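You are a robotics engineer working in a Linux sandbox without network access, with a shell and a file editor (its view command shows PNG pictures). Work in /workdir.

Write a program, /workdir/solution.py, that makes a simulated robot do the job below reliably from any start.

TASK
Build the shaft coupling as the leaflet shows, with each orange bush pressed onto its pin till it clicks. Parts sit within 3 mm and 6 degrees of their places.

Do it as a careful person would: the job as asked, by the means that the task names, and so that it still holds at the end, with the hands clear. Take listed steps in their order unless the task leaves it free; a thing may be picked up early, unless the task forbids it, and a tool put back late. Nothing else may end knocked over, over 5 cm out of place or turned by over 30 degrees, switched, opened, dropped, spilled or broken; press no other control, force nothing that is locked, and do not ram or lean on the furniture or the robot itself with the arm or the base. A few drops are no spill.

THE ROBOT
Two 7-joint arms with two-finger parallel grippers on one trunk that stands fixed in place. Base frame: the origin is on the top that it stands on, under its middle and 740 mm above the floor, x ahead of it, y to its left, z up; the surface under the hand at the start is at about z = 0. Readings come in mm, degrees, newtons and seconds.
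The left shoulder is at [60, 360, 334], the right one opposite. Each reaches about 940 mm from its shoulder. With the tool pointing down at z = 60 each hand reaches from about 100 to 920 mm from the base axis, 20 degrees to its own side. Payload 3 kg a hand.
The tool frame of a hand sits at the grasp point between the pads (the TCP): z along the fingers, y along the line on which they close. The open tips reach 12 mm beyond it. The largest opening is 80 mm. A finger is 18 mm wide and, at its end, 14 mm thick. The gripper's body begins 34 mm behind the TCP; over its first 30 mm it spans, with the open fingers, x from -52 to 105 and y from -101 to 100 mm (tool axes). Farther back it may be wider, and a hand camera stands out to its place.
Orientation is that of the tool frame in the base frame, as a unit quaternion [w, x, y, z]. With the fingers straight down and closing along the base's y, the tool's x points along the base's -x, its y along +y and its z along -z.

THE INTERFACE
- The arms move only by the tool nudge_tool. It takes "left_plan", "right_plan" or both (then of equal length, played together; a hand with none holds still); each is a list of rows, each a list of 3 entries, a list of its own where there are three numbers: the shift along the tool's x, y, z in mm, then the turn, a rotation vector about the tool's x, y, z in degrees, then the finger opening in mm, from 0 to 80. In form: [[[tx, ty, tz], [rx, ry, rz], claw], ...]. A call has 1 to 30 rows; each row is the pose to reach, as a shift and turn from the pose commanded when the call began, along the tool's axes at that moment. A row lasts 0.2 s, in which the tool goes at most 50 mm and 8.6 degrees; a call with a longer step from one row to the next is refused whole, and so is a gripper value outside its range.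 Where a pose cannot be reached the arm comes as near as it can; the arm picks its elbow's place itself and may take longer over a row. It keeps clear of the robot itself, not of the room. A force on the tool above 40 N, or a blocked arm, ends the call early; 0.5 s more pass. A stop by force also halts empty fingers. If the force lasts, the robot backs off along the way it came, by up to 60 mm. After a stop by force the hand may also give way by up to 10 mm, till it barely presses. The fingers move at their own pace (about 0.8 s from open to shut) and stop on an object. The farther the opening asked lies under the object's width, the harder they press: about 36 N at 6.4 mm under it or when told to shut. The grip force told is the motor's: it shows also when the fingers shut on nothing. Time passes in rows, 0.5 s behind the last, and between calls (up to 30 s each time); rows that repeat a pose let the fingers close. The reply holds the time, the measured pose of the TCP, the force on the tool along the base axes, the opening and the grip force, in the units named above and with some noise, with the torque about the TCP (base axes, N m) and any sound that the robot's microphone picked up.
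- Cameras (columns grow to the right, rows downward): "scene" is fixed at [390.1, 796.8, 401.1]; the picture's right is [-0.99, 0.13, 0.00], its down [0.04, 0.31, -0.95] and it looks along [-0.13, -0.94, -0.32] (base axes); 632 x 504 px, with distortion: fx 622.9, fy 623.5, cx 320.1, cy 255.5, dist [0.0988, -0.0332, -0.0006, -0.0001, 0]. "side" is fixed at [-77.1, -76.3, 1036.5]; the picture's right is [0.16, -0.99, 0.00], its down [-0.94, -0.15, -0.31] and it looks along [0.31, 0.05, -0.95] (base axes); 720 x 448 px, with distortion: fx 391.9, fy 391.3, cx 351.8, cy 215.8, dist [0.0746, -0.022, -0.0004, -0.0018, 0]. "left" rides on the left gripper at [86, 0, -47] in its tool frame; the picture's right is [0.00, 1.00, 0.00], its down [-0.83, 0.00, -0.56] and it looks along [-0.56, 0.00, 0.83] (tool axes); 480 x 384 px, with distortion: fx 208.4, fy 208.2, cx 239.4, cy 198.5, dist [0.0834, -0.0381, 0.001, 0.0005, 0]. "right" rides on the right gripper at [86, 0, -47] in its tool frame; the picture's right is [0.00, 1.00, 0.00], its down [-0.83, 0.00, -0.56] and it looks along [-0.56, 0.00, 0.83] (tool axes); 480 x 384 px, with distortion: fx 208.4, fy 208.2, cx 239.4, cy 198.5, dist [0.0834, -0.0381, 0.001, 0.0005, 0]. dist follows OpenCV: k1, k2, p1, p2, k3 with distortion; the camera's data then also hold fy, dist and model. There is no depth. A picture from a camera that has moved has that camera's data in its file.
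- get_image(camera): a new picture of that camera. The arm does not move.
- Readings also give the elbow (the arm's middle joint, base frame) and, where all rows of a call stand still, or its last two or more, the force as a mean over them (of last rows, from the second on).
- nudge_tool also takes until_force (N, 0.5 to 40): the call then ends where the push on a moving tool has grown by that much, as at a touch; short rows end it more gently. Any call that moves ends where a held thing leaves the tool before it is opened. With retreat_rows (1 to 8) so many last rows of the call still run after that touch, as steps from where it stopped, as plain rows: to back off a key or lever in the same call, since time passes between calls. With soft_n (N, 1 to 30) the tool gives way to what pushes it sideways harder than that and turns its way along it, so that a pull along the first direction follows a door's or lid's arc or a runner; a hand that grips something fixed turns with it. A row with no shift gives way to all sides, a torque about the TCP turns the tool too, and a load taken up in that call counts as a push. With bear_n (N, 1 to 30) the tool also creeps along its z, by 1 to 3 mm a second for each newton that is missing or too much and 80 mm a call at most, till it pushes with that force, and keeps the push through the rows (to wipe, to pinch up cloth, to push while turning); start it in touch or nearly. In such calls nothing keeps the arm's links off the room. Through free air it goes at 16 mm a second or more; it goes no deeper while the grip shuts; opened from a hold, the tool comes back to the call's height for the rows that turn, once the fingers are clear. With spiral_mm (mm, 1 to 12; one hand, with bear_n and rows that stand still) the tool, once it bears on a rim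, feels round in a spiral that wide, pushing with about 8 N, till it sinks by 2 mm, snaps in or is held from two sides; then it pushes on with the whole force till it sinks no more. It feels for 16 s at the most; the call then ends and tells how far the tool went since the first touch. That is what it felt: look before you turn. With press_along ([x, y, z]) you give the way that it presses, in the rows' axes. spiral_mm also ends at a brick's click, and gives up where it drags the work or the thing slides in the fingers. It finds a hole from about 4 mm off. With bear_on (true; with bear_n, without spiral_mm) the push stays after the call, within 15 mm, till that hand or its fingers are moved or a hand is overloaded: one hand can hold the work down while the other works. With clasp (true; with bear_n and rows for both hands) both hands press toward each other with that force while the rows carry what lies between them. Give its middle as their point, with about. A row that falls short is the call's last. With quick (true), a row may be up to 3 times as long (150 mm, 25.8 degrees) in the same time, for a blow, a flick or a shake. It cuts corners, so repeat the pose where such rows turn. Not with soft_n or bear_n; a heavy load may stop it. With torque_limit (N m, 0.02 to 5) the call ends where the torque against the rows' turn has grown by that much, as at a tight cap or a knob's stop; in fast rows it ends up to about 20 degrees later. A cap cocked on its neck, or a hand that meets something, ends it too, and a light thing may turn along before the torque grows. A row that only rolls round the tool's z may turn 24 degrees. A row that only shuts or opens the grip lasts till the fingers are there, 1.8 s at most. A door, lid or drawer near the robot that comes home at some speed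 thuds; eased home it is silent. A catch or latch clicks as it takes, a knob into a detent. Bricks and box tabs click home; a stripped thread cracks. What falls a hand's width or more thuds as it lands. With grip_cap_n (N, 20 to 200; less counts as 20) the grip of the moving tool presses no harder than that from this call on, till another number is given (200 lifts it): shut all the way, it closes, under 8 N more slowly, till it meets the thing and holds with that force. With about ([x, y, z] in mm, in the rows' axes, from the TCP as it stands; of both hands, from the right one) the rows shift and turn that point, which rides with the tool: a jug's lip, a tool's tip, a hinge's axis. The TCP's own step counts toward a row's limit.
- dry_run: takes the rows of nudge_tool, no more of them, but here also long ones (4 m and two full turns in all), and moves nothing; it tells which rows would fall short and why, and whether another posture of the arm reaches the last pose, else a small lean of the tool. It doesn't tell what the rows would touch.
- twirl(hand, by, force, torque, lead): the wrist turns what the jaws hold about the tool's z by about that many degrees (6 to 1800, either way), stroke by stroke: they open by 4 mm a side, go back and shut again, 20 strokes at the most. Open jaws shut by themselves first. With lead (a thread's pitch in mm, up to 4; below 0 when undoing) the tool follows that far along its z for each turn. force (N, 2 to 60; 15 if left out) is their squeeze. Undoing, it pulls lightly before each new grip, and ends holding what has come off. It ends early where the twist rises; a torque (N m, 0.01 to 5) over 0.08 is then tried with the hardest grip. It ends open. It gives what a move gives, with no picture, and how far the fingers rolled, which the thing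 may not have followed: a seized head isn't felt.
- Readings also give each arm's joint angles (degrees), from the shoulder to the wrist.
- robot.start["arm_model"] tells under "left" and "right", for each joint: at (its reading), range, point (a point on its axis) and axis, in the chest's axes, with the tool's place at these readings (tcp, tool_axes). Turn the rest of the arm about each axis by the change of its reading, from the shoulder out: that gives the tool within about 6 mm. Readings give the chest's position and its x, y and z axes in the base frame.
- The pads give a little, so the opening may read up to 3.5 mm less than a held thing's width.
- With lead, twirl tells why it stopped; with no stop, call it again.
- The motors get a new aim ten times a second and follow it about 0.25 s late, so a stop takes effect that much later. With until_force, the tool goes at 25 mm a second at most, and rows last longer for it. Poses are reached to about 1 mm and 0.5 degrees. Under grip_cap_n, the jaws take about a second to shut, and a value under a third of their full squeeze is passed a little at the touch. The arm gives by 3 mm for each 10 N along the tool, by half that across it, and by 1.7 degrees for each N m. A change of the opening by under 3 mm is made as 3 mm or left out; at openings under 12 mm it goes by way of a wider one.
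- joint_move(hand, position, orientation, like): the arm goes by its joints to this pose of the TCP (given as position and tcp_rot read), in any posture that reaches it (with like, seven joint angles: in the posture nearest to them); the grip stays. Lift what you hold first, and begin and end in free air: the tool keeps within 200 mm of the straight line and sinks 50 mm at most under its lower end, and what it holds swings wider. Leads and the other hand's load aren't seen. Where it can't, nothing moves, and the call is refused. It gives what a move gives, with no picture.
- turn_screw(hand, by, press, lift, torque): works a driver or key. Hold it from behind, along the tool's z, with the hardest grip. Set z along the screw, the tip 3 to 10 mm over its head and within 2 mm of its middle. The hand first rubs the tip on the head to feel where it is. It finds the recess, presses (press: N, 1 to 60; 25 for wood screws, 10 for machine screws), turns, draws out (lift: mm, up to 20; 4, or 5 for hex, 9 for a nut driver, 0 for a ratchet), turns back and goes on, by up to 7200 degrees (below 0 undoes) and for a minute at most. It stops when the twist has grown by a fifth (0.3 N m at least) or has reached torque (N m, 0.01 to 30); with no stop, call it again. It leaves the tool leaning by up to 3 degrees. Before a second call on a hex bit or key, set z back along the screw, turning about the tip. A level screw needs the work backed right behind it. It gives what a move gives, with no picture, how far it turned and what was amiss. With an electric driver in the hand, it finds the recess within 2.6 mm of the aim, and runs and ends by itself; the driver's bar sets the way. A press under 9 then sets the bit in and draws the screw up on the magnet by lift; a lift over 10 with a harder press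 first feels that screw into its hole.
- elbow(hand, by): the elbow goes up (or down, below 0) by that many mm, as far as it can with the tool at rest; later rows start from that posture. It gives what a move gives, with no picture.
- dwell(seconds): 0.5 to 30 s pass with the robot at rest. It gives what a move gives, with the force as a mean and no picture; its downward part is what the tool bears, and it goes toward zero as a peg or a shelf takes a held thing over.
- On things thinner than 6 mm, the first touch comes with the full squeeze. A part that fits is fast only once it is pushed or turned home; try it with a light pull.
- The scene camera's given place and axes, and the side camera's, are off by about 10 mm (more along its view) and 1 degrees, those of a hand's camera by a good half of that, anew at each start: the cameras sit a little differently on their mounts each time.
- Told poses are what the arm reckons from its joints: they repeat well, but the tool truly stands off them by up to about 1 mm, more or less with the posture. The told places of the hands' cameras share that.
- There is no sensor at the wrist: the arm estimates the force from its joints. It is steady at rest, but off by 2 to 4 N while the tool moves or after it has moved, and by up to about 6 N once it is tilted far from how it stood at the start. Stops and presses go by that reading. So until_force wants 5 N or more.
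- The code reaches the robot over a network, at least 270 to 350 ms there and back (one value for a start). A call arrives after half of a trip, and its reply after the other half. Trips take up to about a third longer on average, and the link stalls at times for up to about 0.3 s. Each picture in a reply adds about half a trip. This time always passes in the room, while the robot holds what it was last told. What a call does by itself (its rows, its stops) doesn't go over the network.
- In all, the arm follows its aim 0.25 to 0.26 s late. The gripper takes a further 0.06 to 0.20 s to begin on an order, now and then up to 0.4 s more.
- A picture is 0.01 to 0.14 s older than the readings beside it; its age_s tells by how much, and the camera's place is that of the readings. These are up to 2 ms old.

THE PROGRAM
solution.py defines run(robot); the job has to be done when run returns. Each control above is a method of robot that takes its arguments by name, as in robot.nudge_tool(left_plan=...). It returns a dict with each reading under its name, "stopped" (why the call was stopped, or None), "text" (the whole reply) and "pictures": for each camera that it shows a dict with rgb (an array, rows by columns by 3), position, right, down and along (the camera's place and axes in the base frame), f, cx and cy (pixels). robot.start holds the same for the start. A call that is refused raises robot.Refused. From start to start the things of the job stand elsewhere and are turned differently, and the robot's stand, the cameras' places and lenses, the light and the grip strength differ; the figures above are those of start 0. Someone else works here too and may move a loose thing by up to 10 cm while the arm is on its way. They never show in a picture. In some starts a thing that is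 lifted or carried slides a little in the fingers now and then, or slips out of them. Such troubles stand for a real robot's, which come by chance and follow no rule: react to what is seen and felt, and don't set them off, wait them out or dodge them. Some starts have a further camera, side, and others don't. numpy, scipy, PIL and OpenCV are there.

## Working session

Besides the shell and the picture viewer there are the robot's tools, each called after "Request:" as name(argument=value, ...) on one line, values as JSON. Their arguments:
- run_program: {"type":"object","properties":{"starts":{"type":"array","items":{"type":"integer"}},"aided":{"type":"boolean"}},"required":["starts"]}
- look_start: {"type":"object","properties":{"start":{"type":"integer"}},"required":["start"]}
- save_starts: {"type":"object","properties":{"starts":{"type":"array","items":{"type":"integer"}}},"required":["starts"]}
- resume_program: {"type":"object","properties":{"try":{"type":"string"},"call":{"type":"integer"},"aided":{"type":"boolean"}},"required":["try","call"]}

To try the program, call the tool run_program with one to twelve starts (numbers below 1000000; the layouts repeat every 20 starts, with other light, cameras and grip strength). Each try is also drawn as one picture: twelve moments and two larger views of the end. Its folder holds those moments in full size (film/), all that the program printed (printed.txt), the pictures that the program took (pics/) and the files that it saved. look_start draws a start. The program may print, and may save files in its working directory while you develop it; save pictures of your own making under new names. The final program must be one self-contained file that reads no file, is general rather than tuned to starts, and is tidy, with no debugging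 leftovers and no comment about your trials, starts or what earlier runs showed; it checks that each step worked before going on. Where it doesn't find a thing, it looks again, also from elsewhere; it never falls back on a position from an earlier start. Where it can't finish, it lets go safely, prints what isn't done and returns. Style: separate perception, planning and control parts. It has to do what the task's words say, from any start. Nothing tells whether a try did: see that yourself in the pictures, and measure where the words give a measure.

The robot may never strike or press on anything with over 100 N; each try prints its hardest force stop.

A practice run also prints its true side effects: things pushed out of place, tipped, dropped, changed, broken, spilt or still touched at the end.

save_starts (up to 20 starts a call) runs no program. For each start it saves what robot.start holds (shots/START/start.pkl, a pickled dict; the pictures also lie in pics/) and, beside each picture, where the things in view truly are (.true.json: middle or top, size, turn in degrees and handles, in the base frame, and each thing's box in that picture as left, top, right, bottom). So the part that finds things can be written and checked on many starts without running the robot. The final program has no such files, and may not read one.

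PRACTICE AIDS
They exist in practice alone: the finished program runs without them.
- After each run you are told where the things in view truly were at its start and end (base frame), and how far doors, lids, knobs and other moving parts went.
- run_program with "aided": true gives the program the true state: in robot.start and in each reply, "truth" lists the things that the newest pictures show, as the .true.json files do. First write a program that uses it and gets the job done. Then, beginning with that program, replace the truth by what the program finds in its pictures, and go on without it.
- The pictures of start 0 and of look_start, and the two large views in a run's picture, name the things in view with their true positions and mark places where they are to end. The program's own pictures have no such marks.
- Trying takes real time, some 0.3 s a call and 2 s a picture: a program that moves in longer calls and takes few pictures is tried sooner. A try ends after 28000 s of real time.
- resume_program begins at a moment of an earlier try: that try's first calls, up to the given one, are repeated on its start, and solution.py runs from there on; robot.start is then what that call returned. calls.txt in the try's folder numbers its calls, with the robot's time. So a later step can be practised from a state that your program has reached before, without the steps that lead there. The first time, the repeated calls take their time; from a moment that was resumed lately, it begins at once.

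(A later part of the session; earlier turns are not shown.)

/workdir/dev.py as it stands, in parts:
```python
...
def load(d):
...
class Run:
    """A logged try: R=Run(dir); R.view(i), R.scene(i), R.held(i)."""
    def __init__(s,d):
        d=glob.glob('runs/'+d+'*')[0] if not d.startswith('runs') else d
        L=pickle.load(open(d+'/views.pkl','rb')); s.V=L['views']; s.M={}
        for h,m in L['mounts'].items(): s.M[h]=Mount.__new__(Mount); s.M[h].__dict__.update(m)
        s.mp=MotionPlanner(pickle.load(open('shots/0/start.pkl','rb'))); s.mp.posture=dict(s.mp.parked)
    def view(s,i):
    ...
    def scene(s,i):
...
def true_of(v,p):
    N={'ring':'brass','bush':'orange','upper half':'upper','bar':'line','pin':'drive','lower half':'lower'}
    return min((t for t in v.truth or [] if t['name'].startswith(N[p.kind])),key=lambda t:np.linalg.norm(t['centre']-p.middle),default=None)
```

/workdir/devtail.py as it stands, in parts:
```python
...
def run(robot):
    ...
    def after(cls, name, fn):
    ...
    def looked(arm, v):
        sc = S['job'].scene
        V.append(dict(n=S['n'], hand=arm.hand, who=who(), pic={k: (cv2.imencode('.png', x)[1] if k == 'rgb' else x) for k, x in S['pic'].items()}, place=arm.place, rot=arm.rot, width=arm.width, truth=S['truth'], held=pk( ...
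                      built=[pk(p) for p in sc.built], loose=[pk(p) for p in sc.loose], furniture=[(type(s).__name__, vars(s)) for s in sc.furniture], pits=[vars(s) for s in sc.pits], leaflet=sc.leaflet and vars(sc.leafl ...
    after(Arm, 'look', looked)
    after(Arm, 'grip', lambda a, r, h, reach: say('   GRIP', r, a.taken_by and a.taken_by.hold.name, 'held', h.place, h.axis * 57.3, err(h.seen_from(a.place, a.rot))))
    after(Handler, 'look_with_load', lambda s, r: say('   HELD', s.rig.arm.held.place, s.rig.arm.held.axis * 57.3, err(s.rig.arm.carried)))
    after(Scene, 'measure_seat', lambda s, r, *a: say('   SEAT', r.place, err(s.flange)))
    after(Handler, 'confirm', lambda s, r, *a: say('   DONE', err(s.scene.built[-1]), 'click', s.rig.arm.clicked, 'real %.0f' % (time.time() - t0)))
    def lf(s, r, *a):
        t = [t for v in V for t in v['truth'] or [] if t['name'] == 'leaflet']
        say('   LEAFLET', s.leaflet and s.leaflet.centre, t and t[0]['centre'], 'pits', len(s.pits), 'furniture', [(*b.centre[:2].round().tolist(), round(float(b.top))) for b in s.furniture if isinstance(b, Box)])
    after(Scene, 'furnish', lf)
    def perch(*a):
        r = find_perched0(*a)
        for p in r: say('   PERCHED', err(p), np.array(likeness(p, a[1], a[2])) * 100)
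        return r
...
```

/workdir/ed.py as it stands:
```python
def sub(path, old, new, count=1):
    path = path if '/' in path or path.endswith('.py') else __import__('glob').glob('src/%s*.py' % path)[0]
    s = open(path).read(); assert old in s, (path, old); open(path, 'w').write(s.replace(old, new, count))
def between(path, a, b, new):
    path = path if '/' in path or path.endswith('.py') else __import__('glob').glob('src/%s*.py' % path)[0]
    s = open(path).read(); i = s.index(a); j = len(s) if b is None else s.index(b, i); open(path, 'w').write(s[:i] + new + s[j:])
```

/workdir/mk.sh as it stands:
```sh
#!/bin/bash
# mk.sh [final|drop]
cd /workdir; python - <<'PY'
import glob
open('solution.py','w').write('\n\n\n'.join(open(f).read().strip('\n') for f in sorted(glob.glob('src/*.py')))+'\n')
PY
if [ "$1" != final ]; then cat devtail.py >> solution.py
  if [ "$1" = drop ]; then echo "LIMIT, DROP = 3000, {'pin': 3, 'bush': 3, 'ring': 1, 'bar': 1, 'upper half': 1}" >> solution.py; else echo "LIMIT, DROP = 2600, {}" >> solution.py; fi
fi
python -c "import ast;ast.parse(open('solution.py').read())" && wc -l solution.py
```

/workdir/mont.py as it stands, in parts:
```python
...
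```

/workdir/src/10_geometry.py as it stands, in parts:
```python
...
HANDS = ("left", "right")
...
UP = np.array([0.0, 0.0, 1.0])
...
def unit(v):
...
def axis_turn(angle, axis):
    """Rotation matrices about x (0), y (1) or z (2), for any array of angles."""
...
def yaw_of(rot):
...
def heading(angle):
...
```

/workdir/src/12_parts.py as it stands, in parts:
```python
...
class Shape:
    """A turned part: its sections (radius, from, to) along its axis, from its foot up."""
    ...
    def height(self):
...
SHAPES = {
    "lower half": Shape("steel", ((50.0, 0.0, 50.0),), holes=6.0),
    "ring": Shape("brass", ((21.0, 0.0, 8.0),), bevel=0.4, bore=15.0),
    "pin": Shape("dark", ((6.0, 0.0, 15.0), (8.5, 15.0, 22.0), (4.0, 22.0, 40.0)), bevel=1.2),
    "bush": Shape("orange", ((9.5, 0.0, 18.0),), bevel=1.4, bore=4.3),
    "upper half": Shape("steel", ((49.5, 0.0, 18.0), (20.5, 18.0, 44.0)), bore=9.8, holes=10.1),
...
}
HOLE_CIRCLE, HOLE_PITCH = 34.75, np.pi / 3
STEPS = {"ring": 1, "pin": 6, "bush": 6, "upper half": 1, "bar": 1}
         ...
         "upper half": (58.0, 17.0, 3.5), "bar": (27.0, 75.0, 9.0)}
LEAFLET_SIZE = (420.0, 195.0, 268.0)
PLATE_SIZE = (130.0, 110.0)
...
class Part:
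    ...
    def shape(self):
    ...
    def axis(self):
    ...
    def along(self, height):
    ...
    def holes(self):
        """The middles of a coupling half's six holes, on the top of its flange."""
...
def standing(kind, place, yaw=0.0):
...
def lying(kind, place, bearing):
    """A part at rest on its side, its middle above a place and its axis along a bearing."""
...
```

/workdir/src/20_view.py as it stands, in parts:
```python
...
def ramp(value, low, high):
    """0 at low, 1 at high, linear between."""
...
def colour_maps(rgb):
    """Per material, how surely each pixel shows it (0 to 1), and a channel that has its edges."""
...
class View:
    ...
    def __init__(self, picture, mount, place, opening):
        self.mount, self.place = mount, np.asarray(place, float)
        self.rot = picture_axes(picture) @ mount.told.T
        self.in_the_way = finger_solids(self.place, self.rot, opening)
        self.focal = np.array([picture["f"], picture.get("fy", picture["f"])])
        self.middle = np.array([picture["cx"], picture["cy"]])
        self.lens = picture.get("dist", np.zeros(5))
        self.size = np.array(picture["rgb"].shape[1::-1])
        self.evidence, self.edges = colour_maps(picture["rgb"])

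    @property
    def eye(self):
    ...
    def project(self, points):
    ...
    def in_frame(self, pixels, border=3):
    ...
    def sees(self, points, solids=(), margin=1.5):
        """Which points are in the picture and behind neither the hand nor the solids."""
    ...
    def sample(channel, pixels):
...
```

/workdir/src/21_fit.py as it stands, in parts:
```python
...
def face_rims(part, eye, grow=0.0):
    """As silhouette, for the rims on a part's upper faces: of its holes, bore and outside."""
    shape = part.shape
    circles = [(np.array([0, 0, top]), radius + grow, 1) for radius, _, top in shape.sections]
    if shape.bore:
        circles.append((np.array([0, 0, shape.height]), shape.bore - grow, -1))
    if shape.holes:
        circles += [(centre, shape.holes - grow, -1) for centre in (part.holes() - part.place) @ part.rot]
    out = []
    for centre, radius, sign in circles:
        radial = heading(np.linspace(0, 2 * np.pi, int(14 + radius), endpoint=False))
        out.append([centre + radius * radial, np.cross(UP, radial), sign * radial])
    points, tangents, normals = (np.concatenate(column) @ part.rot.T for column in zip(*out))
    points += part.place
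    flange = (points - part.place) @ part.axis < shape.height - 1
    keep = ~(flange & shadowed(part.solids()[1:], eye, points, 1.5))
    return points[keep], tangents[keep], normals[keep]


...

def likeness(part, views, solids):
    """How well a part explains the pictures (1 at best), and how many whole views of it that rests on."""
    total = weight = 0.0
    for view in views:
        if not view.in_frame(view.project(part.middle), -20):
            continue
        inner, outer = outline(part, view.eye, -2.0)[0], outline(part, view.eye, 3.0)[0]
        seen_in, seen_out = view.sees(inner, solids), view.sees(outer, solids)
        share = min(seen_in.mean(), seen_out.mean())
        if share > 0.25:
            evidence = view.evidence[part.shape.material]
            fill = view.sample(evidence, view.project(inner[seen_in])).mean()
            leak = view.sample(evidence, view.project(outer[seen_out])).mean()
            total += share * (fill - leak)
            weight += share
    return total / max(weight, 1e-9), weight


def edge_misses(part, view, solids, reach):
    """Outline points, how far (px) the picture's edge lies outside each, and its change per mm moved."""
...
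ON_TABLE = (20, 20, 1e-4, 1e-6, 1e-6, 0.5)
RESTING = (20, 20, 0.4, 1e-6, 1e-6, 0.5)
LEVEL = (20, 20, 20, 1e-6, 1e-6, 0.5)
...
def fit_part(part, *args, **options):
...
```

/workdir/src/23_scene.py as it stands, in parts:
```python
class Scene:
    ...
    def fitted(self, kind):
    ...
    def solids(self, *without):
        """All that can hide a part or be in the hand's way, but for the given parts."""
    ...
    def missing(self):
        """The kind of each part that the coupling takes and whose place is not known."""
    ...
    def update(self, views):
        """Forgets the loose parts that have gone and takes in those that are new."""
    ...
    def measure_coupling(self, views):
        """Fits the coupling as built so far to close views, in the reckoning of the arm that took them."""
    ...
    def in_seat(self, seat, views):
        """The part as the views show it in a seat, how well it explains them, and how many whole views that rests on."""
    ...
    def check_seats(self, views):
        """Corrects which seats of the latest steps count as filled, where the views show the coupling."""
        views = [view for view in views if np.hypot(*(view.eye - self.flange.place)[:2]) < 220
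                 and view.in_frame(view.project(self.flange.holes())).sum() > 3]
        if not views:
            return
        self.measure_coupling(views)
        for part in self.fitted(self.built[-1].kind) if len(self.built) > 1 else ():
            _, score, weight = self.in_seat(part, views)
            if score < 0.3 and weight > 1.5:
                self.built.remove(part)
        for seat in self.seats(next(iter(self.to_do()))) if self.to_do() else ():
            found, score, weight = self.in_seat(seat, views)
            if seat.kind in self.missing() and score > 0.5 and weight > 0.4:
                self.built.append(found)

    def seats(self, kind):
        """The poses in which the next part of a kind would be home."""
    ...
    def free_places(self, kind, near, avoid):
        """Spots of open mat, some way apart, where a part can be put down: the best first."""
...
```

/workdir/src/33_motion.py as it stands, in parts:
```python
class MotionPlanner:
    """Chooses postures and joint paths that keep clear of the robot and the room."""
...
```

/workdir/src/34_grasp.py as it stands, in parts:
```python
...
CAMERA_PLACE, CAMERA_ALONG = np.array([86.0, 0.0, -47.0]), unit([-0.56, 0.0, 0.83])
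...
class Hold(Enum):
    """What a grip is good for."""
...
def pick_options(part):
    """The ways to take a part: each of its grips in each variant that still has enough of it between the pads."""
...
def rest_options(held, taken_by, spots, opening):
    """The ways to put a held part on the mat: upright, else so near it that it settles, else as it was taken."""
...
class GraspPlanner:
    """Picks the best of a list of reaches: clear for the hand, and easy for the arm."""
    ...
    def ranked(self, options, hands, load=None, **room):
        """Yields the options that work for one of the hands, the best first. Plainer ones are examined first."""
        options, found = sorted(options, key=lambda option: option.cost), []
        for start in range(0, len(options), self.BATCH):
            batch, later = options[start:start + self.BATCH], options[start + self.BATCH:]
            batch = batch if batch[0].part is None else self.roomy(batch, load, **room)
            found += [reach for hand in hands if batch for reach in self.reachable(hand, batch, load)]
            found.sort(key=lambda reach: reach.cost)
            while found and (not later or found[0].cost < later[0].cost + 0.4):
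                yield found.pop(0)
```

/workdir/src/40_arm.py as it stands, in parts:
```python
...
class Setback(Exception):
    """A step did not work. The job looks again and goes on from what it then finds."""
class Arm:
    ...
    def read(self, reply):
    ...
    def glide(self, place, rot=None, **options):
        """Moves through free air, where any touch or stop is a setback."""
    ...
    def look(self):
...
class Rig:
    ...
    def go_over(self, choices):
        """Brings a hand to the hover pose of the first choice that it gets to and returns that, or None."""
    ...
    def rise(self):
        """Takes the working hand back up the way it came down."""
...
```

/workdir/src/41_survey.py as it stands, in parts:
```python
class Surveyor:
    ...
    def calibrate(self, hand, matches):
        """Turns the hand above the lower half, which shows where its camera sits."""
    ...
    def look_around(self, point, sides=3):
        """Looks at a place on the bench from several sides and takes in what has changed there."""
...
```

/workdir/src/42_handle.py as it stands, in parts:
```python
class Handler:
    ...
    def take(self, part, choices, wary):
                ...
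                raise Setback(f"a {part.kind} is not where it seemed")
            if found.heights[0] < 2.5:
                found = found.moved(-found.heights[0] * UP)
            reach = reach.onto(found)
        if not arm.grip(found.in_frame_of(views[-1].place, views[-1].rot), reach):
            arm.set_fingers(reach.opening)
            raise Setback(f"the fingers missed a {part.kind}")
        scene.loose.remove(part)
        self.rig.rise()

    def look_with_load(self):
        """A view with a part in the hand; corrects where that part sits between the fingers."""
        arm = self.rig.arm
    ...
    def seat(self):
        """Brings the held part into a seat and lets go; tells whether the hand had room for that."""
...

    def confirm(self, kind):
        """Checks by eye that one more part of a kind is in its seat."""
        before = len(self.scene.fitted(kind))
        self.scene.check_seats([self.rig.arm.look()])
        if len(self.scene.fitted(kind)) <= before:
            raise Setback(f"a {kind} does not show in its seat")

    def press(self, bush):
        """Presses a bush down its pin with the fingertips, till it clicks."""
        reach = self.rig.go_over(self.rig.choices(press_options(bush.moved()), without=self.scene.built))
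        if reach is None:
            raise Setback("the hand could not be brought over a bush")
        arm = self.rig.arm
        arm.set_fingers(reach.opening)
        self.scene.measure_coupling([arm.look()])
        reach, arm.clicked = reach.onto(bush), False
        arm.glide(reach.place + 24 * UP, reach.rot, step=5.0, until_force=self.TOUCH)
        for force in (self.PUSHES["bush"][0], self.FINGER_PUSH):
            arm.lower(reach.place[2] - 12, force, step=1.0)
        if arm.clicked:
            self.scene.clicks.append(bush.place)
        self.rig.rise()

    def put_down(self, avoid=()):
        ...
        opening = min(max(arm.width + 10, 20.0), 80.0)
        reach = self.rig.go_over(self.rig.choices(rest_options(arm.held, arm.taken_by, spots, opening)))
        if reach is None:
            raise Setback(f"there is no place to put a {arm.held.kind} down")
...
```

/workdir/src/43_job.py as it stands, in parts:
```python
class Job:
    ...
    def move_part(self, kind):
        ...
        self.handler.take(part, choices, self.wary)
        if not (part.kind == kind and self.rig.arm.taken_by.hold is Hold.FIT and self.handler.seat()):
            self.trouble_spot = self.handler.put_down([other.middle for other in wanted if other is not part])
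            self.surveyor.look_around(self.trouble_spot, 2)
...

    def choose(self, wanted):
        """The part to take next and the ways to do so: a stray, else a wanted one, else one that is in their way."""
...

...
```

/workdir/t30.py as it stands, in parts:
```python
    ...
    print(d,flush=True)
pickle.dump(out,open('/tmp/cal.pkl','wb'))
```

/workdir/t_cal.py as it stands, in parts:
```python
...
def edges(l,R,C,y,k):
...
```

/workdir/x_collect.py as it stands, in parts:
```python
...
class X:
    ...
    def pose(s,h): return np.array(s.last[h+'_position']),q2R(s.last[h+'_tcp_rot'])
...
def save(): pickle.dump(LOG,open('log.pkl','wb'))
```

```bash
cd /workdir && python - <<'EOF'
from ed import *
sub('21','''    circles = [(np.array([0, 0, top]), radius + grow, 1) for radius, _, top in shape.sections]''','''    circles = [(np.array([0, 0, top]), radius + grow, 1) for radius, _, top in shape.sections]''')
sub('21','''        out.append([centre + radius * radial, np.cross(UP, radial), sign * radial])
    points, tangents, normals = (np.concatenate(column) @ part.rot.T for column in zip(*out))
    points += part.place
    flange = (points - part.place) @ part.axis < shape.height - 1
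''','''        out.append([centre - shape.bevel * UP + radius * radial, np.cross(UP, radial), sign * radial])
    points, tangents, normals = (np.concatenate(column) @ part.rot.T for column in zip(*out))
    points += part.place
    flange = (points - part.place) @ part.axis < shape.height - 5
''')
sub('21','for the rims on a part\'s upper faces: of its holes, bore and outside."""','for the rims of a part\'s upper faces, where their bevels end: of its holes, bore and outside."""')
EOF
cat > t31.py <<'EOF'
exec(open('dev.py').read())
D=pickle.load(open('/tmp/cal.pkl','rb')); O={k:(m.offset.copy(),m.turn.copy()) for k,(m,_,_) in D.items()}
def trial(hc,R,bev,hole,ubev=0,verbose=False):
    global HOLE_CIRCLE
    HOLE_CIRCLE=hc; SHAPES['lower half']=Shape('steel',((R,0.,50.),),holes=hole,bevel=bev); SHAPES['upper half']=replace(SHAPES['upper half'],bevel=ubev)
    rows=[]; K={}; res=[]; far=[]
    for k,(m,S,T) in D.items():
        m.offset,m.turn=O[k][0].copy(),O[k][1].copy()
        fl=calibrate(m,S); E=[]
        for v,_,s in S:
            f=fit_part(fl,[v],[],LEVEL); p,mi,g=edge_misses(f,v,(),2); outer=np.hypot(*(p-fl.place)[:,:2].T)>45
            (res if s<.1 else far).append([np.median(mi[outer]),np.median(mi[~outer]),np.std(mi),f.place[2]])
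        for v,t in T:
            f=fit_part(t,[v],[],RESTING); y=yaw_of(v.rot); e=(f.place-t.place)@axis_turn(y,2); E.append(e); K.setdefault(t.kind,[]).append(e)
        if len(E)>3: rows.append(np.median(E,0))
    print((hc,R,bev,hole,ubev),'mean',np.mean(rows,0),'sd',np.std(rows,0),*['%s %s'%(k[:2],np.median(v,0)[::2]) for k,v in K.items()],'res',np.nanmean(res,0),np.nanmean(far,0),flush=True)
for a in [(34.75,50,0,6),(35,50,1,6,1),(35,50,1.5,6,1),(35,49.5,0,6),(35,49.5,1,6,1),(35,50,1,6.1,1),(35,50,1.5,6.1,0.5),(35,49,0,6),(35,49.7,.8,6.1,0.8)]: trial(*a)
EOF
python t31.py
```

```text
(34.75, 50, 0, 6, 0) mean [1.75 0.09 0.1 ] sd [0.48 0.34 0.06] ri [2.31 0.06] pi [1.46 0.07] bu [2.23 0.12] up [-0.24  0.77] ba [2.95 0.07] res [-0.15 -0.06  0.3   0.22] [-0.2  -0.07  0.23  0.29]
(35, 50, 1, 6, 1) mean [0.71 0.07 0.07] sd [0.5  0.34 0.07] ri [ 1.16 -0.09] pi [0.47 0.13] bu [1.08 0.01] up [-0.17  0.86] ba [ 1.66 -0.15] res [-0.05 -0.1   0.27  0.2 ] [-0.11 -0.09  0.2  -0.14]
(35, 50, 1.5, 6, 1) mean [ 0.1   0.07 -0.01] sd [0.5  0.33 0.08] ri [ 0.57 -0.08] pi [-0.08  0.06] bu [ 0.3  -0.06] up [-0.23  0.45] ba [ 1.01 -0.19] res [-0.05 -0.1   0.27  0.2 ] [-0.11 -0.09  0.2  -0.17]
(35, 49.5, 0, 6, 0) mean [1.45 0.04 0.07] sd [0.45 0.35 0.06] ri [ 1.8  -0.13] pi [1.18 0.14] bu [1.82 0.02] up [0.34 0.11] ba [ 2.32 -0.1 ] res [ 0.13 -0.08  0.32  0.01] [ 0.05 -0.06  0.22  0.3 ]
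(35, 49.5, 1, 6, 1) mean [ 0.27  0.04 -0.08] sd [0.42 0.32 0.06] ri [ 0.59 -0.03] pi [ 0.13 -0.04] bu [ 0.31 -0.11] up [0.33 0.07] ba [ 0.52 -0.3 ] res [ 0.14 -0.08  0.32  0.02] [ 0.05 -0.06  0.22  0.28]
(35, 50, 1, 6.1, 1) mean [0.71 0.08 0.06] sd [0.5  0.32 0.08] ri [ 1.19 -0.1 ] pi [0.47 0.13] bu [1.09 0.01] up [-0.18  0.86] ba [ 1.75 -0.14] res [ 0.   -0.    0.27  0.06] [-0.07 -0.02  0.2  -0.41]
(35, 50, 1.5, 6.1, 0.5) mean [ 0.09  0.07 -0.02] sd [0.49 0.32 0.07] ri [ 0.6 -0.1] pi [-0.1   0.06] bu [ 0.35 -0.06] up [-0.35  0.03] ba [ 0.97 -0.2 ] res [ 0.   -0.    0.28  0.06] [-0.07 -0.02  0.2  -0.43]
(35, 49, 0, 6, 0) mean [ 0.94  0.03 -0.06] sd [0.4  0.35 0.06] ri [1.17 0.05] pi [ 0.84 -0.  ] bu [ 1.14 -0.1 ] up [ 0.73 -0.47] ba [ 1.51 -0.27] res [ 0.29 -0.07  0.42 -0.14] [ 0.22 -0.02  0.29  0.84]
(35, 49.7, 0.8, 6.1, 0.8) mean [0.66 0.06 0.03] sd [0.44 0.33 0.08] ri [ 1.14 -0.11] pi [0.48 0.1 ] bu [ 0.98 -0.04] up [0.16 0.4 ] ba [ 1.45 -0.18] res [ 0.12  0.01  0.29 -0.01] [ 0.02 -0.    0.2  -0.11]
```

```bash
cd /workdir && python - <<'EOF'
from ed import *
sub('12','"lower half": Shape("steel", ((50.0, 0.0, 50.0),), holes=6.0),','"lower half": Shape("steel", ((49.7, 0.0, 50.0),), bevel=1.4, holes=6.1),')
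sub('12','HOLE_CIRCLE, HOLE_PITCH = 34.75,','HOLE_CIRCLE, HOLE_PITCH = 35.0,')
EOF
cat > t31.py <<'EOF'
exec(open('dev.py').read())
D=pickle.load(open('/tmp/cal.pkl','rb')); K={}; out={}
for k,(m,S,T) in D.items():
    calibrate(m,S); out[k]=(m.offset,m.turn)
    for v,t in T:
        f=fit_part(t,[v],[],RESTING); K.setdefault(t.kind,[]).append((f.place-t.place)@axis_turn(yaw_of(v.rot),2))
for k,v in K.items(): print(k,len(v),np.median(v,0),np.std(v,0))
pickle.dump(out,open('mounts_new.pkl','wb'))
EOF
python t31.py
python - <<'EOF'
s=open('/workdir/dev.py').read()
s=s.replace("        s.mp=MotionPlanner(","        for (dd,h),(o,t) in pickle.load(open('mounts_new.pkl','rb')).items():\n            if dd==d: s.M[h].offset,s.M[h].turn=o,t\n        s.mp=MotionPlanner(")
open('/workdir/dev.py','w').write(s)
EOF
cat > t32.py <<'EOF'
exec(open('dev.py').read())
# ring offsets at confirm
for d in sorted(glob.glob('runs/019*'))+['runs/018_start43']:
    R=Run(d); i=[i for i,e in enumerate(R.V) if e['who'].startswith('confirm')][0]; v=R.view(i); sc=R.scene(i); sc.measure_coupling([v]); seat=sc.seats('ring')[0]
    f=fit_part(seat,[v],[],ON_TABLE); g=fit_part(seat,[v],[],LEVEL); t=true_of(v,seat); tf=true_of(v,sc.flange)
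    print(d,(f.place-seat.place),g.place-seat.place,'true',np.array(t['centre'])-tf['centre'],t['tilt'],np.round(likeness(f,[v],[]),2), sc.flange.place[2].round(2))
EOF
python t32.py
```

```text
ring 13 [ 0.55 -0.19  0.  ] [0.84 0.57 0.28]
pin 84 [-0.18 -0.13 -0.04] [0.7  0.54 0.1 ]
bush 117 [ 0.05  0.32 -0.12] [0.73 0.45 0.09]
upper half 10 [-0.03  0.06  0.09] [0.36 0.49 0.22]
bar 12 [ 0.79 -0.23 -0.29] [0.68 0.48 0.11]
runs/019_start60 [-0.54  0.48 -0.  ] [ 0.03  0.07 -1.04] true [ 0.  0. 23.] 0 [1. 1.] -0.01
runs/019_start62 [ 0.19  0.38 -0.  ] [ 0.34 -0.31 -1.06] true [ 0.  0. 23.] 0 [1. 1.] -0.08
runs/019_start64 [ 0.37 -0.1  -0.  ] [-0.11  0.73 -1.02] true [ 0.  0. 23.] 0 [1. 1.] 0.59
runs/019_start65 [ 0.42  0.79 -0.  ] [-0.53 -0.8  -2.14] true [ 0.  0. 23.] 0 [1. 1.] 0.14
runs/019_start67 [0.58 1.03 0.  ] [1.39 1.78 1.25] true [ 2.  3. 25.] 5 [1. 1.] 0.33
runs/019_start70 [ 0.87 -0.05  0.  ] [1.17 0.04 0.54] true [ 1.  0. 23.] 0 [1. 1.] 0.3
runs/019_start76 [-0.29 -0.15 -0.  ] [ 0.05  0.32 -0.52] true [ 0.  1. 23.] 0 [1. 1.] 0.2
runs/019_start77 [ 0.51  0.53 -0.  ] [-0.05 -0.02 -0.87] true [ 0.  0. 23.] 0 [0.89 1.  ] 0.23
runs/019_start78 [-0.1   0.47 -0.  ] [-0.8  -0.8  -1.29] true [ 0.  0. 23.] 0 [1. 1.] 0.32
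runs/019_start79 [ 0.44 -0.09 -0.  ] [-0.23  0.05 -0.97] true [ 0.  0. 23.] 0 [1. 1.] -0.03
runs/018_start43 [-0.43 -0.56 -0.  ] [ 0.05  0.25 -1.3 ] true [ 0.  0. 23.] 0 [1. 1.] 0.02
```

```bash
cd /workdir && cat > t33.py <<'EOF'
exec(open('dev.py').read())
def contrast(p,v):
    top=(v.eye-p.middle)@p.axis>0; c=p.along(18*top); facing=abs(unit(v.eye-c)@p.axis)
    ring=heading(np.arange(8)*np.pi/4)@p.rot.T
    m=v.sample(v.edges['steel'],v.project(c+2*ring)).mean(); f=np.median(v.sample(v.edges['steel'],v.project(c+6.3*ring)))
    return facing,1-m/f,np.linalg.norm(v.eye-c)
rows=[]
for d in ['runs/019_start77','runs/019_start76','runs/019_start62','runs/019_start67','runs/018_start43','runs/019_start70']:
    R=Run(d)
    for i,e in enumerate(R.V):
        if i%2 and i>20 and 'start77' not in d: continue
        v=R.view(i); S=R.scene(max(i,20)).solids(*R.scene(i).loose) if 0 else R.mp.fixed
        for t in v.truth or []:
            if t['name'].startswith('orange') and t['centre'][2]<11 or t['name'].startswith('orange') and t['centre'][2]==66:
                p=standing('bush',np.array(t['centre'])-9*UP); p=fit_part(p,[v],S,reaches=(3,2)); l,w=likeness(p,[v],S)
                if w>0.8 and l>0.6: rows.append([t['tilt'],t['centre'][2],*contrast(p,v),l])
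rows=np.array(rows); np.save('/tmp/bore.npy',rows)
for name,sel in (('stand',(rows[:,0]<5)&(rows[:,1]<11)),('seated',rows[:,1]>60),('lying',abs(rows[:,0]-90)<5)):
    for lo,hi in ((0,.4),(.4,.5),(.5,.6),(.6,.7),(.7,.85),(.85,1.01)):
        for a,b in ((0,200),(200,330),(330,900)):
            r=rows[sel&(rows[:,2]>=lo)&(rows[:,2]<hi)&(rows[:,4]>=a)&(rows[:,4]<b)]
            if len(r): print(name,lo,a,len(r),np.percentile(r[:,3],[0,5,50,95,100]))
EOF
time python t33.py
```

```text
stand 0 0 9 [-0.01  0.02  0.43  0.57  0.58]
stand 0 200 8 [0.09 0.16 0.37 0.46 0.49]
stand 0 330 50 [-0.22  0.11  0.26  0.44  0.56]
stand 0.4 0 13 [0.34 0.39 0.58 0.69 0.7 ]
stand 0.4 200 10 [0.24 0.31 0.49 0.55 0.56]
stand 0.4 330 45 [0.21 0.23 0.4  0.58 0.61]
stand 0.5 0 22 [0.39 0.44 0.59 0.76 0.76]
stand 0.5 200 41 [0.34 0.38 0.53 0.65 0.66]
stand 0.5 330 6 [0.37 0.37 0.53 0.62 0.63]
stand 0.6 0 24 [0.48 0.49 0.62 0.77 0.81]
stand 0.6 200 57 [0.36 0.46 0.58 0.68 0.69]
stand 0.6 330 31 [0.35 0.45 0.56 0.62 0.64]
stand 0.7 0 56 [0.52 0.56 0.67 0.73 0.75]
stand 0.7 200 103 [0.01 0.53 0.62 0.71 0.76]
stand 0.7 330 92 [0.2  0.43 0.59 0.66 0.69]
stand 0.85 0 82 [0.63 0.66 0.74 0.93 0.96]
stand 0.85 200 110 [0.53 0.59 0.68 0.79 0.91]
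stand 0.85 330 24 [0.45 0.52 0.6  0.67 0.75]
seated 0 0 5 [0.3  0.32 0.5  0.65 0.67]
seated 0 200 9 [-0.14 -0.09  0.25  0.38  0.38]
seated 0.4 0 19 [0.38 0.48 0.6  0.72 0.72]
seated 0.4 200 9 [-0.07  0.03  0.25  0.59  0.6 ]
seated 0.5 0 34 [0.1  0.33 0.56 0.76 0.76]
seated 0.5 330 12 [0.26 0.3  0.41 0.49 0.51]
seated 0.6 0 58 [0.46 0.49 0.6  0.76 0.78]
seated 0.6 200 45 [0.3  0.34 0.5  0.65 0.67]
seated 0.6 330 1 [0.47 0.47 0.47 0.47 0.47]
seated 0.7 0 82 [0.53 0.62 0.7  0.77 0.78]
seated 0.7 200 76 [0.42 0.55 0.65 0.69 0.76]
seated 0.85 0 112 [-0.76  0.62  0.73  0.78  0.8 ]
seated 0.85 200 158 [-0.34  0.62  0.68  0.74  0.77]
lying 0.4 0 1 [-0.05 -0.05 -0.05 -0.05 -0.05]
lying 0.5 0 13 [-0.2  -0.16 -0.06 -0.01  0.  ]
lying 0.6 0 14 [-0.09 -0.09 -0.06 -0.02 -0.02]
lying 0.6 330 1 [-0.08 -0.08 -0.08 -0.08 -0.08]
lying 0.7 200 1 [-0.04 -0.04 -0.04 -0.04 -0.04]
lying 0.7 330 4 [-0.27 -0.24 -0.07 -0.04 -0.03]
lying 0.85 0 14 [-0.05 -0.04 -0.03 -0.01 -0.01]
lying 0.85 200 48 [-0.07 -0.07 -0.04 -0.01 -0.  ]
real	0m15.117s
user	0m15.151s
sys	0m0.351s
```

```bash
cd /workdir && grep -n "SCENE\|REACH\|GRIP\|SETBACK\|PERCH\|above 40\|over 40" runs/019_start62/log.txt | sed -n 12,200p | grep -v "('bush\|bush \[" | sed 's/SCENE.* \(pi_[^ ]*\).*/SCENE \1/' | cut -c1-190 | head -80; grep -h "stopped" runs/019_start{62,77}/log.txt | grep -v "as was asked\|left the tool" | cut -c1-330
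```

```text
139:   REACH ('pin', 'right', array([ 450.1, -111.4,   37.4]), 'yaw 30 tilt 0 cost 0.2', 22, False, 'FIT')
147:   GRIP True FIT held [-0.7  0.3 37.4] [  0.1  -0.  -57.3] pin [ 451.1 -111.2   20. ] off [ 1.1 -0.2 -0. ] tilt 0/0
150:   REACH ('pin', 'right', array([300.2, -71.4,  72.1]), 'yaw -30 tilt 0 cost 0.8', 16, False, 'FIT')
165:   REACH ('pin', 'right', array([431.6,  42.1,  37. ]), 'yaw -30 tilt 0 cost 0.1', 22, False, 'FIT')
173:   GRIP True FIT held [ 0.2 -0.2 36.7] [  0.2   0.1 -57.3] pin [432.1  41.7  20.3] off [ 0.1 -0.3  0.3] tilt 0/0
176:   REACH ('pin', 'right', array([ 360.7, -106.7,   71.7]), 'yaw -45 tilt 0 cost 2.1', 16, False, 'FIT')
191:   REACH ('pin', 'right', array([368. , 228.8,  37.6]), 'yaw -30 tilt 0 cost 0.2', 22, False, 'FIT')
199:   GRIP True FIT held [-0.6 -0.1 36.6] [  0.2   0.  -57.3] pin [368.8 228.2  20.2] off [ 0.8 -0.8  0.2] tilt 0/0
202:   REACH ('pin', 'right', array([ 299.5, -106.6,   72.1]), 'yaw 30 tilt 0 cost 2.3', 16, False, 'FIT')
217:   REACH ('pin', 'right', array([353.3,  39.6,  37.2]), 'yaw 45 tilt 0 cost 0.1', 22, False, 'FIT')
225:   GRIP True FIT held [-0.2  0.3 37.1] [ -0.2  -0.1 -57.3] pin [354.3  40.4  20. ] off [0.3 0.4 0. ] tilt 0/0
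228:   REACH ('pin', 'right', array([330.4, -54.4,  72.2]), 'yaw 75 tilt 0 cost 2.7', 16, False, 'FIT')
246:   REACH ('pin', 'left', array([107.5, -42.7,  17.6]), 'yaw 150 tilt 30 cost 10.1', 31, True, 'SHIFT')
255:   GRIP True SHIFT held [22.9  0.8  0.2] [-53.7  -0.4  19.9] pin [109.3 -43.5   9.3] off [ 2.3 -1.5  0.3] tilt 80/80
258:   REACH ('pin', 'left', array([ 180. , -208. ,   17.5]), 'yaw 180 tilt 30 cost 8.6', 26, False, 'FIT')
271:   SCENE pi_(175,-199,9)
273:   REACH ('pin', 'left', array([ 175.9, -199.5,   14.4]), 'yaw -90 tilt 0 cost 7.2', 56, False, 'SHIFT')
281:   GRIP True SHIFT held [ 0.8 20.   5.2] [ -4.2 -57.1  -0.1] pin [ 176.2 -199.3    8.7] off [ 0.2  0.7 -0.3] tilt 90/90
284:   REACH ('pin', 'left', array([ 180. , -207.4,   13.7]), 'yaw -90 tilt 0 cost 8.0', 49, False, 'FIT')
297:   SCENE pi_(179,-208,9)
299:   REACH ('pin', 'left', array([ 179.2, -208.5,   14.4]), 'yaw -90 tilt 0 cost 7.5', 56, False, 'SHIFT')
307:   GRIP True SHIFT held [ 1.9 20.2  5.3] [ -6.1 -57.    0.2] pin [ 179.8 -207.9    8.6] off [-0.2  0.1  0.6] tilt 90/90
310:   REACH ('pin', 'left', array([ 180.1, -207.8,   13.9]), 'yaw -120 tilt 0 cost 8.0', 49, False, 'FIT')
323:   SCENE pi_(179,-207,9)
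325:   REACH ('pin', 'left', array([ 179.7, -207.9,   14.4]), 'yaw -120 tilt 0 cost 7.3', 56, False, 'SHIFT')
333:   GRIP True SHIFT held [ 0.9 19.7  5.3] [ -4.2 -57.1  -0.6] pin [ 180.1 -208.2    8.6] off [ 0.1 -0.2  0.6] tilt 89/90
336:   REACH ('pin', 'left', array([ 180.3, -207.5,   13.6]), 'yaw -120 tilt 0 cost 8.0', 49, False, 'FIT')
349:   SCENE pi_(179,-207,9)
351:   REACH ('pin', 'left', array([ 179.8, -207.6,   14.5]), 'yaw -120 tilt 0 cost 7.3', 56, False, 'SHIFT')
359:   GRIP True SHIFT held [ 2.1 19.9  5.4] [ -5.9 -57.    0.3] pin [ 180.7 -207.1    8.3] off [0.7 0.9 0.3] tilt 90/90
362:   REACH ('pin', 'left', array([ 180., -208.,   14.]), 'yaw -120 tilt 0 cost 8.0', 49, False, 'FIT')
375:   SCENE pi_(179,-208,9)
377:   REACH ('pin', 'left', array([ 179.3, -208.2,   14.6]), 'yaw -120 tilt 0 cost 7.3', 56, False, 'SHIFT')
385:   GRIP True SHIFT held [ 1.2 20.1  5.8] [ -4.1 -57.1  -0.9] pin [ 180.1 -208.4    8.7] off [0.1 0.6 0.7] tilt 89/90
388:   REACH ('pin', 'left', array([ 180.1, -207.8,   14. ]), 'yaw -120 tilt 0 cost 8.0', 49, False, 'FIT')
401:   SCENE pi_(178,-207,9)
403:   REACH ('pin', 'left', array([ 178.6, -207.8,   14.4]), 'yaw -120 tilt 0 cost 7.3', 56, False, 'SHIFT')
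411:   GRIP True SHIFT held [ 1.3 20.1  5.4] [ -3.3 -57.2  -0.9] pin [ 179.5 -207.8    8.7] off [0.5 0.2 0.7] tilt 89/90
414:   REACH ('pin', 'left', array([ 179.9, -208.1,   13.7]), 'yaw -120 tilt 0 cost 8.0', 49, False, 'FIT')
426:   SCENE pi_(179,-207,9)
428:   REACH ('pin', 'left', array([ 179.1, -208. ,   14.4]), 'yaw -120 tilt 0 cost 7.3', 56, False, 'SHIFT')
436:   GRIP True SHIFT held [ 0.4 20.7  5.4] [ -2.5 -57.2  -1. ] pin [ 180.4 -208.     8.8] off [1.4 1.  0.8] tilt 89/90
439:   REACH ('pin', 'left', array([ 180.2, -207.6,   13.6]), 'yaw -120 tilt 0 cost 8.0', 49, False, 'FIT')
452:   SCENE pi_(179,-207,9)
454:   REACH ('pin', 'left', array([ 179.1, -207.9,   14.4]), 'yaw -120 tilt 0 cost 7.2', 56, False, 'SHIFT')
463:   GRIP True SHIFT held [-0.4 20.4  8.4] [ -1.1 -57.3   0.3] pin [ 180.3 -207.7    8.4] off [0.3 0.3 0.4] tilt 90/90
466:   REACH ('pin', 'left', array([ 180.4, -207.4,   17. ]), 'yaw -120 tilt 0 cost 8.0', 49, False, 'FIT')
479:   SCENE pi_(178,-207,9)
481:   REACH ('pin', 'left', array([ 178.5, -207.5,   14.4]), 'yaw -120 tilt 0 cost 7.2', 56, False, 'SHIFT')
490:   GRIP True SHIFT held [-0.6 20.2  7.8] [ -0.1 -57.3   0.1] pin [ 179.4 -207.3    8.6] off [0.4 0.7 0.6] tilt 90/90
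492:!!! SETBACK a pin slipped out of the hand
501:   SCENE pi_(181,-208,9)
503:   REACH ('pin', 'left', array([ 181.7, -208.5,   14.6]), 'yaw -90 tilt 0 cost 7.9', 57, False, 'SHIFT')
511:   GRIP True SHIFT held [-9.2 17.6  8.6] [ 27.6 -49.1 -10.2] pin [ 182.  -208.4    9.5] off [-0.   0.6  0.5] tilt 80/80
514:   REACH ('pin', 'left', array([ 179.6, -208.2,   14.5]), 'yaw -150 tilt 0 cost 8.1', 20, False, 'FIT')
526:   SCENE pi_(192,-203,9)
528:   REACH ('pin', 'left', array([ 207.2, -194.4,   15.8]), 'yaw -150 tilt 10 cost 3.5', 22, False, 'STAND')
537:   GRIP True STAND held [-36.    0.4  13. ] [56.5 -0.4 -9.6] pin [ 193.6 -202.8    8.5] off [0.6 0.2 0.5] tilt 90/90
541:   REACH ('pin', 'left', array([ 279.6, -256. ,   39.3]), 'yaw -0 tilt 70 cost 3.6', 20, False, 'FIT')
553:   SCENE up(202,-448,22) bu(473,-394,9) bu(390,-338,9) bu(459,-268,9) bu(190,-325,9) bu(409,-128,9) ba(542,215,46) bu(239,-70,9) pi(279,-255,19) built 7 missing []
555:   REACH ('pin', 'left', array([ 279.6, -255.5,   36.9]), 'yaw 135 tilt 0 cost 0.1', 22, False, 'FIT')
563:   GRIP True FIT held [-0.3 -0.2 36.5] [ -0.    0.1 -57.3] pin [ 278.4 -254.4   20.2] off [-0.6  0.6  0.2] tilt 0/0
566:   REACH ('pin', 'left', array([ 330.2, -123. ,   71.8]), 'yaw -105 tilt 0 cost 3.1', 16, False, 'FIT')
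790:   REACH ('upper half', 'right', array([ 202.2, -448.2,   41.6]), 'yaw -45 tilt 38 cost 4.6', 55, True, 'FIT')
798:   GRIP True FIT held [-25.7   0.3  32.6] [ 35.1   0.1 -45.3] upper half [ 202.9 -448.7   22. ] off [ 0.9 -0.7  0. ] tilt 0/0 yaw 0.2
801:   REACH ('upper half', 'right', array([330.8, -90.3,  99.4]), 'yaw 62 tilt 38 cost 0.4', 48, False, 'FIT')
819:   REACH ('bar', 'right', array([542.2, 215.8,  89.5]), 'yaw 60 tilt 0 cost 0.2', 44, False, 'FIT')
828:   GRIP True FIT held [-0.9 -0.2 89.4] [  0.3   0.1 -57.3] bar [542.  218.1  46.6] off [ 1.   1.1 -0.4] tilt 0/0
831:   REACH ('bar', 'right', array([331.1, -89.3, 116.5]), 'yaw 92 tilt 0 cost 3.4', 37, False, 'FIT')
69 go l push_in<seat t160 [330.  -89.1  56.9] err [ 0.3 -0.5  7.3] F [0.4, 0.0, 1.0] w 40.5  ['stopped in row 7 (left hand): the force on the tool passed its limit at 40 N (the readings are from after the stop); the commanded pose is now the mea']
553 go l push_in<seat t1194 [ 359.6 -107.2   90.4] err [ 0.9 -0.4 -6.8] F [0.0, 0.0, 1.4] w 18.3  ['the left tool went since the first touch: [0.2, -0.2, -5.4]', 'stopped in row 3 (left hand): it sank and bears again, or is held from two sides; the commanded pose is now the measured one']
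559 go l push_in<seat t1208 [ 359.6 -106.2   82.3] err [ 0.7 -0.3 -7.6] F [-0.6, 1.2, 1.4] w 18.3  ['the left tool went since the first touch: [-0.2, 0.3, -6.8]', 'stopped in row 3 (left hand): it sank and bears again, or is held from two sides; the commanded pose is now the measured one']
635 go l push_in<seat t1365 [ 328.8 -125.    94.3] err [  2.8   0.3 -17.9] F [-1.6, 0.4, 2.6] w 17.7  ['the left tool went since the first touch: [2.7, 0.4, -18.0]', 'heard: snap', 'stopped in row 3 (left hand): it sank and bears again, or is held from two sides; the commanded pose is now the measured one']
252 go l push_in<seat t560 [299.8  28.3  85.6] err [  0.3  -0.1 -11.7] F [0.6, -0.2, 3.1] w 18.2  ['the left tool went since the first touch: [0.0, 0.8, -11.6]', 'stopped in row 3 (left hand): it sank and bears again, or is held from two sides; the commanded pose is now the measured one']
514 go l push_in<seat t1143 [330.1  44.2  90.9] err [-1.2  3.5 -0.1] F [0.5, 2.3, 2.2] w 17.8  ['the left tool went since the first touch: [-1.5, 3.6, -0.1]', 'stopped in row 3 (left hand): the force on the tool passed its limit at 40 N (the readings are from after the stop); the commanded pose is now the mea']
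587 go l push_in<seat t1310 [330.4  43.9  90.2] err [-4.   1.6 -0.1] F [0.8, 0.2, 2.5] w 17.8  ['the left tool went since the first touch: [-3.9, 1.4, -0.3]', 'stopped in row 3 (left hand): the force on the tool passed its limit at 40 N (the readings are from after the stop); the commanded pose is now the mea']
```

```bash
cd /workdir && python - <<'EOF'
from ed import *
sub('21','''def likeness(part, views, solids):''','''def bore_shows(bush, view, solids):
    """How plainly (0 to 1) the end of a bush that faces the camera has its dark bore; 1 where the view cannot tell."""
    mouth = bush.along(bush.shape.height * ((view.eye - bush.middle) @ bush.axis > 0))
    if abs(unit(view.eye - mouth) @ bush.axis) < 0.45 or not view.sees(mouth[None], solids)[0]:
        return 1.0
    circle = heading(np.arange(8) * np.pi / 4) @ bush.rot.T
    bore, face = (view.sample(view.brightness, view.project(mouth + radius * circle)) for radius in (2.0, 6.3))
    return ramp(1 - bore.mean() / np.median(face), 0.02, 0.2)


def likeness(part, views, solids):''')
sub('21','''            total += share * (fill - leak)
''','''            # A bush has nearly the same outline standing as lying.
            total += share * (fill - leak) * (0.3 + 0.7 * bore_shows(part, view, solids) if part.kind == "bush" else 1.0)
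''')
sub('20','''        self.evidence, self.edges = colour_maps(picture["rgb"])
''','''        self.evidence, self.edges = colour_maps(picture["rgb"])
        self.brightness = self.edges["steel"]
''')
sub('23','''            if seat.kind in self.missing() and score > 0.5 and weight > 0.4:
                self.built.append(found)
''','''            if seat.kind in self.missing() and score > 0.5 and weight > 0.4:
                on_the_spigot = seat.kind == "ring" and np.linalg.norm(found.place - seat.place) > RING_PLAY
                (self.loose if on_the_spigot else self.built).append(found)
''')
sub('12','''LEAFLET_SIZE =''','''# A ring that lies farther than this from the middle has not gone over the spigot.
RING_PLAY = 1.6
LEAFLET_SIZE =''')
sub('42','''        before = len(self.scene.fitted(kind))
        self.scene.check_seats([self.rig.arm.look()])
''','''        arm, before = self.rig.arm, len(self.scene.fitted(kind))
        if kind == "ring":
            # Only from straight above does its place show apart from its height.
            arm.glide(arm.aim + 0.8 * (self.scene.flange.place - arm.aim - arm.aim_rot @ CAMERA_PLACE) * [1, 1, 0])
        self.scene.check_seats([arm.look()])
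''')
EOF
cat > t34.py <<'EOF'
exec(open('dev.py').read())
R=Run('019_start77')
for a,b in ((112,114),(117,120),(128,131)):
    V=[R.view(i) for i in range(a,b)]; sc=R.scene(a); sc.loose=[p for p in sc.loose if p.kind!='bush']; sc.update(V)
    for p in sc.loose:
        if p.kind=='bush': t=true_of(V[0],p); print(p.middle,p.axis,likeness(p,V,sc.solids(p)),t)
R=Run('019_start62')
i=[i for i,e in enumerate(R.V) if e['n']>300][0]; sc=R.scene(i); P=GraspPlanner(R.mp,sc); pin=[p for p in sc.loose if p.kind=='pin'][0]; print(pin.middle,pin.axis)
sc.loose.remove(pin)
for spot in sc.free_places('pin',pin.middle*[1,1,0],[]):
    t=time.time(); row=[]
    for b in np.radians(np.arange(0,360,30)):
        p=lying('pin',spot,b); r=next(P.ranked([o for o in pick_options(p) if o.hold is not Hold.SHIFT],HANDS),None); row.append('%s%.1f'%(r.hand[0],r.cost) if r else '--')
    print(spot,*row,'%.1fs'%(time.time()-t))
EOF
python t34.py
```

```text
[392.07 506.01   9.5 ] [-0.76  0.65 -0.  ] (np.float64(0.9985908567905426), np.float64(2.0)) {'name': 'orange bush', 'centre': [394.0, 506.0, 10.0], 'size': [19.0, 19.0, 18.0], 'yaw': 62.0, 'tilt': 90, 'foot_top_z': [-4.0, 23.0]}
[384.41 499.49   9.48] [0.17 0.99 0.  ] (np.float64(0.9872448047002157), np.float64(3.0)) {'name': 'orange bush', 'centre': [386.0, 500.0, 9.0], 'size': [19.0, 19.0, 18.0], 'yaw': -120.0, 'tilt': 90, 'foot_top_z': [-2.0, 21.0]}
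[ 180.91 -112.37    9.52] [ 0.52  0.85 -0.  ] (np.float64(0.9981969396273295), np.float64(3.0)) {'name': 'orange bush', 'centre': [181.0, -112.0, 9.0], 'size': [19.0, 19.0, 18.0], 'yaw': 150.0, 'tilt': 90, 'foot_top_z': [-2.0, 21.0]}
[ 180.35 -207.51    9.18] [-0.85  0.51  0.16]
[ 180. -208.    0.] l1.0 l3.2 l1.1 l1.6 l2.2 -- -- -- -- -- -- l2.6 8.4s
[ 292. -272.    0.] l0.9 l0.9 l1.0 l3.1 l0.7 l1.1 l2.4 l4.6 l3.9 l1.8 l0.9 l1.6 9.9s
[ 180. -144.    0.] l4.3 -- l1.4 l6.0 l2.5 l2.6 l4.2 l5.0 l4.9 l1.9 l1.1 l2.5 7.2s
[ 244. -224.    0.] l3.7 l1.0 l5.7 l1.3 l4.1 l1.6 l3.1 -- l5.2 l1.9 l0.7 l0.8 7.9s
[ 356. -240.    0.] r0.8 -- l1.7 r8.5 -- l3.7 l3.8 l2.1 l3.3 l1.5 l0.7 l0.8 8.4s
[180.  16.   0.] r1.0 r1.6 r1.4 r0.6 -- -- -- -- -- l2.6 l0.9 l3.6 8.8s
```

```bash
cd /workdir && python - <<'EOF'
from ed import *
between('42','    def confirm(self, kind):','    def press(self, bush):','')
sub('42','''        self.rig.rise()
        self.confirm(kind)
        return True
''','''        self.rig.rise()
        return True
''')
sub('42','''        reach = self.rig.go_over(self.rig.choices(rest_options(arm.held, arm.taken_by, spots, opening)))
''','''        choices = self.rig.choices(rest_options(arm.held, arm.taken_by, spots, opening))
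        if arm.taken_by.hold is Hold.SHIFT:
            choices = sorted(islice(choices, 24), key=lambda reach: reach.cost + self.planner.next_grip_cost(reach.part))
        reach = self.rig.go_over(choices)
''')
sub('34','''            while found and (not later or found[0].cost < later[0].cost + 0.4):
                yield found.pop(0)
''','''            while found and (not later or found[0].cost < later[0].cost + 0.4):
                yield found.pop(0)

    def next_grip_cost(self, part):
        """What it would cost to get a part upright, once it has been let go of in a pose."""
        if not part.upright:
            part = lying(part.kind, part.middle * [1, 1, 0], np.arctan2(part.axis[1], part.axis[0]))
        options = [option for option in pick_options(part) if option.hold is not Hold.SHIFT]
        return next((reach.cost for reach in self.ranked(options, HANDS)), 20.0)
''')
sub('43','''        if not (part.kind == kind and self.rig.arm.taken_by.hold is Hold.FIT and self.handler.seat()):
            self.trouble_spot''','''        if part.kind == kind and self.rig.arm.taken_by.hold is Hold.FIT and self.handler.seat():
            self.confirm(kind)
        else:
            self.trouble_spot''')
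sub('43','''    def choose(self, wanted):''','''    def confirm(self, kind):
        """Checks by eye that one more part of a kind is in its seat; the ring's is shallow, so that takes two views."""
        before = len(self.scene.fitted(kind))
        if kind == "ring":
            self.surveyor.look_around(self.scene.flange.place, 2)
        else:
            self.scene.check_seats([self.rig.arm.look()])
        if len(self.scene.fitted(kind)) <= before:
            raise Setback(f"a {kind} does not show in its seat")

    def choose(self, wanted):''')
s=open('devtail.py').read().replace("after(Handler, 'confirm'","after(Job, 'confirm'"); open('devtail.py','w').write(s)
EOF
cat > t35.py <<'EOF'
exec(open('dev.py').read())
import itertools
for d in ['019_start60','019_start62','019_start65','019_start78','019_start67']:
    R=Run(d); I=[i for i,e in enumerate(R.V) if e['who'].startswith('look_around') and len(e['built'])>=2 and len(e['built'])<9]
    for i in I:
        if i+1 in I and R.V[i]['hand']==R.V[i+1]['hand']:
            V=[R.view(i),R.view(i+1)]; sc=R.scene(i)
            if not all(np.hypot(*(v.eye-sc.flange.place)[:2])<220 and v.in_frame(v.project(sc.flange.holes())).sum()>3 for v in V): continue
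            sc.built=[p for p in sc.built if p.kind!='ring']; sc.measure_coupling(V); seat=sc.seats('ring')[0]; f,s,w=sc.in_seat(seat,V); t=true_of(V[0],seat)
            print(d,i,f.place-seat.place,round(s,2),round(w,2),np.array(t['centre'])-true_of(V[0],sc.flange)['centre'])
EOF
python t35.py | head -40
```

```text
019_start60 29 [-0.01  0.   -0.  ] 0.75 1.22 [ 0.  0. 23.]Traceback (most recent call last):
  File "/workdir/t35.py", line 10, in <module>
    print(d,i,f.place-seat.place,round(s,2),round(w,2),np.array(t['centre'])-true_of(V[0],sc.flange)['centre'])
                                                                             ~~~~~~~~~~~~~~~~~~~~~~~^^^^^^^^^^
TypeError: 'NoneType' object is not subscriptable
```

```bash
cd /workdir && sed -i "s/,np.array(t\['centre'\])-true_of(V\[0\],sc.flange)\['centre'\])/)/" t35.py && python t35.py | head -40; ./mk.sh drop
```

```text
019_start60 29 [-0.01  0.   -0.  ] 0.75 1.22
019_start60 30 [0.07 0.38 0.  ] 0.72 1.06
019_start62 90 [-0.   -0.37 -0.  ] 0.88 1.19
019_start62 96 [-0.27 -0.3  -0.  ] 0.85 1.19
019_start62 108 [-0.14 -0.57 -0.  ] 0.85 1.19
019_start62 114 [-0.01  0.32  0.  ] 0.9 1.17
019_start78 41 [-0.51  0.19 -0.  ] 1.0 1.13
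019_start78 42 [-0.31  0.28 -0.  ] 0.99 1.0
019_start78 87 [-0.14 -0.22  0.  ] 1.0 0.69
019_start78 88 [-0.59 -0.3  -0.  ] 1.0 0.54
2314 solution.py
```

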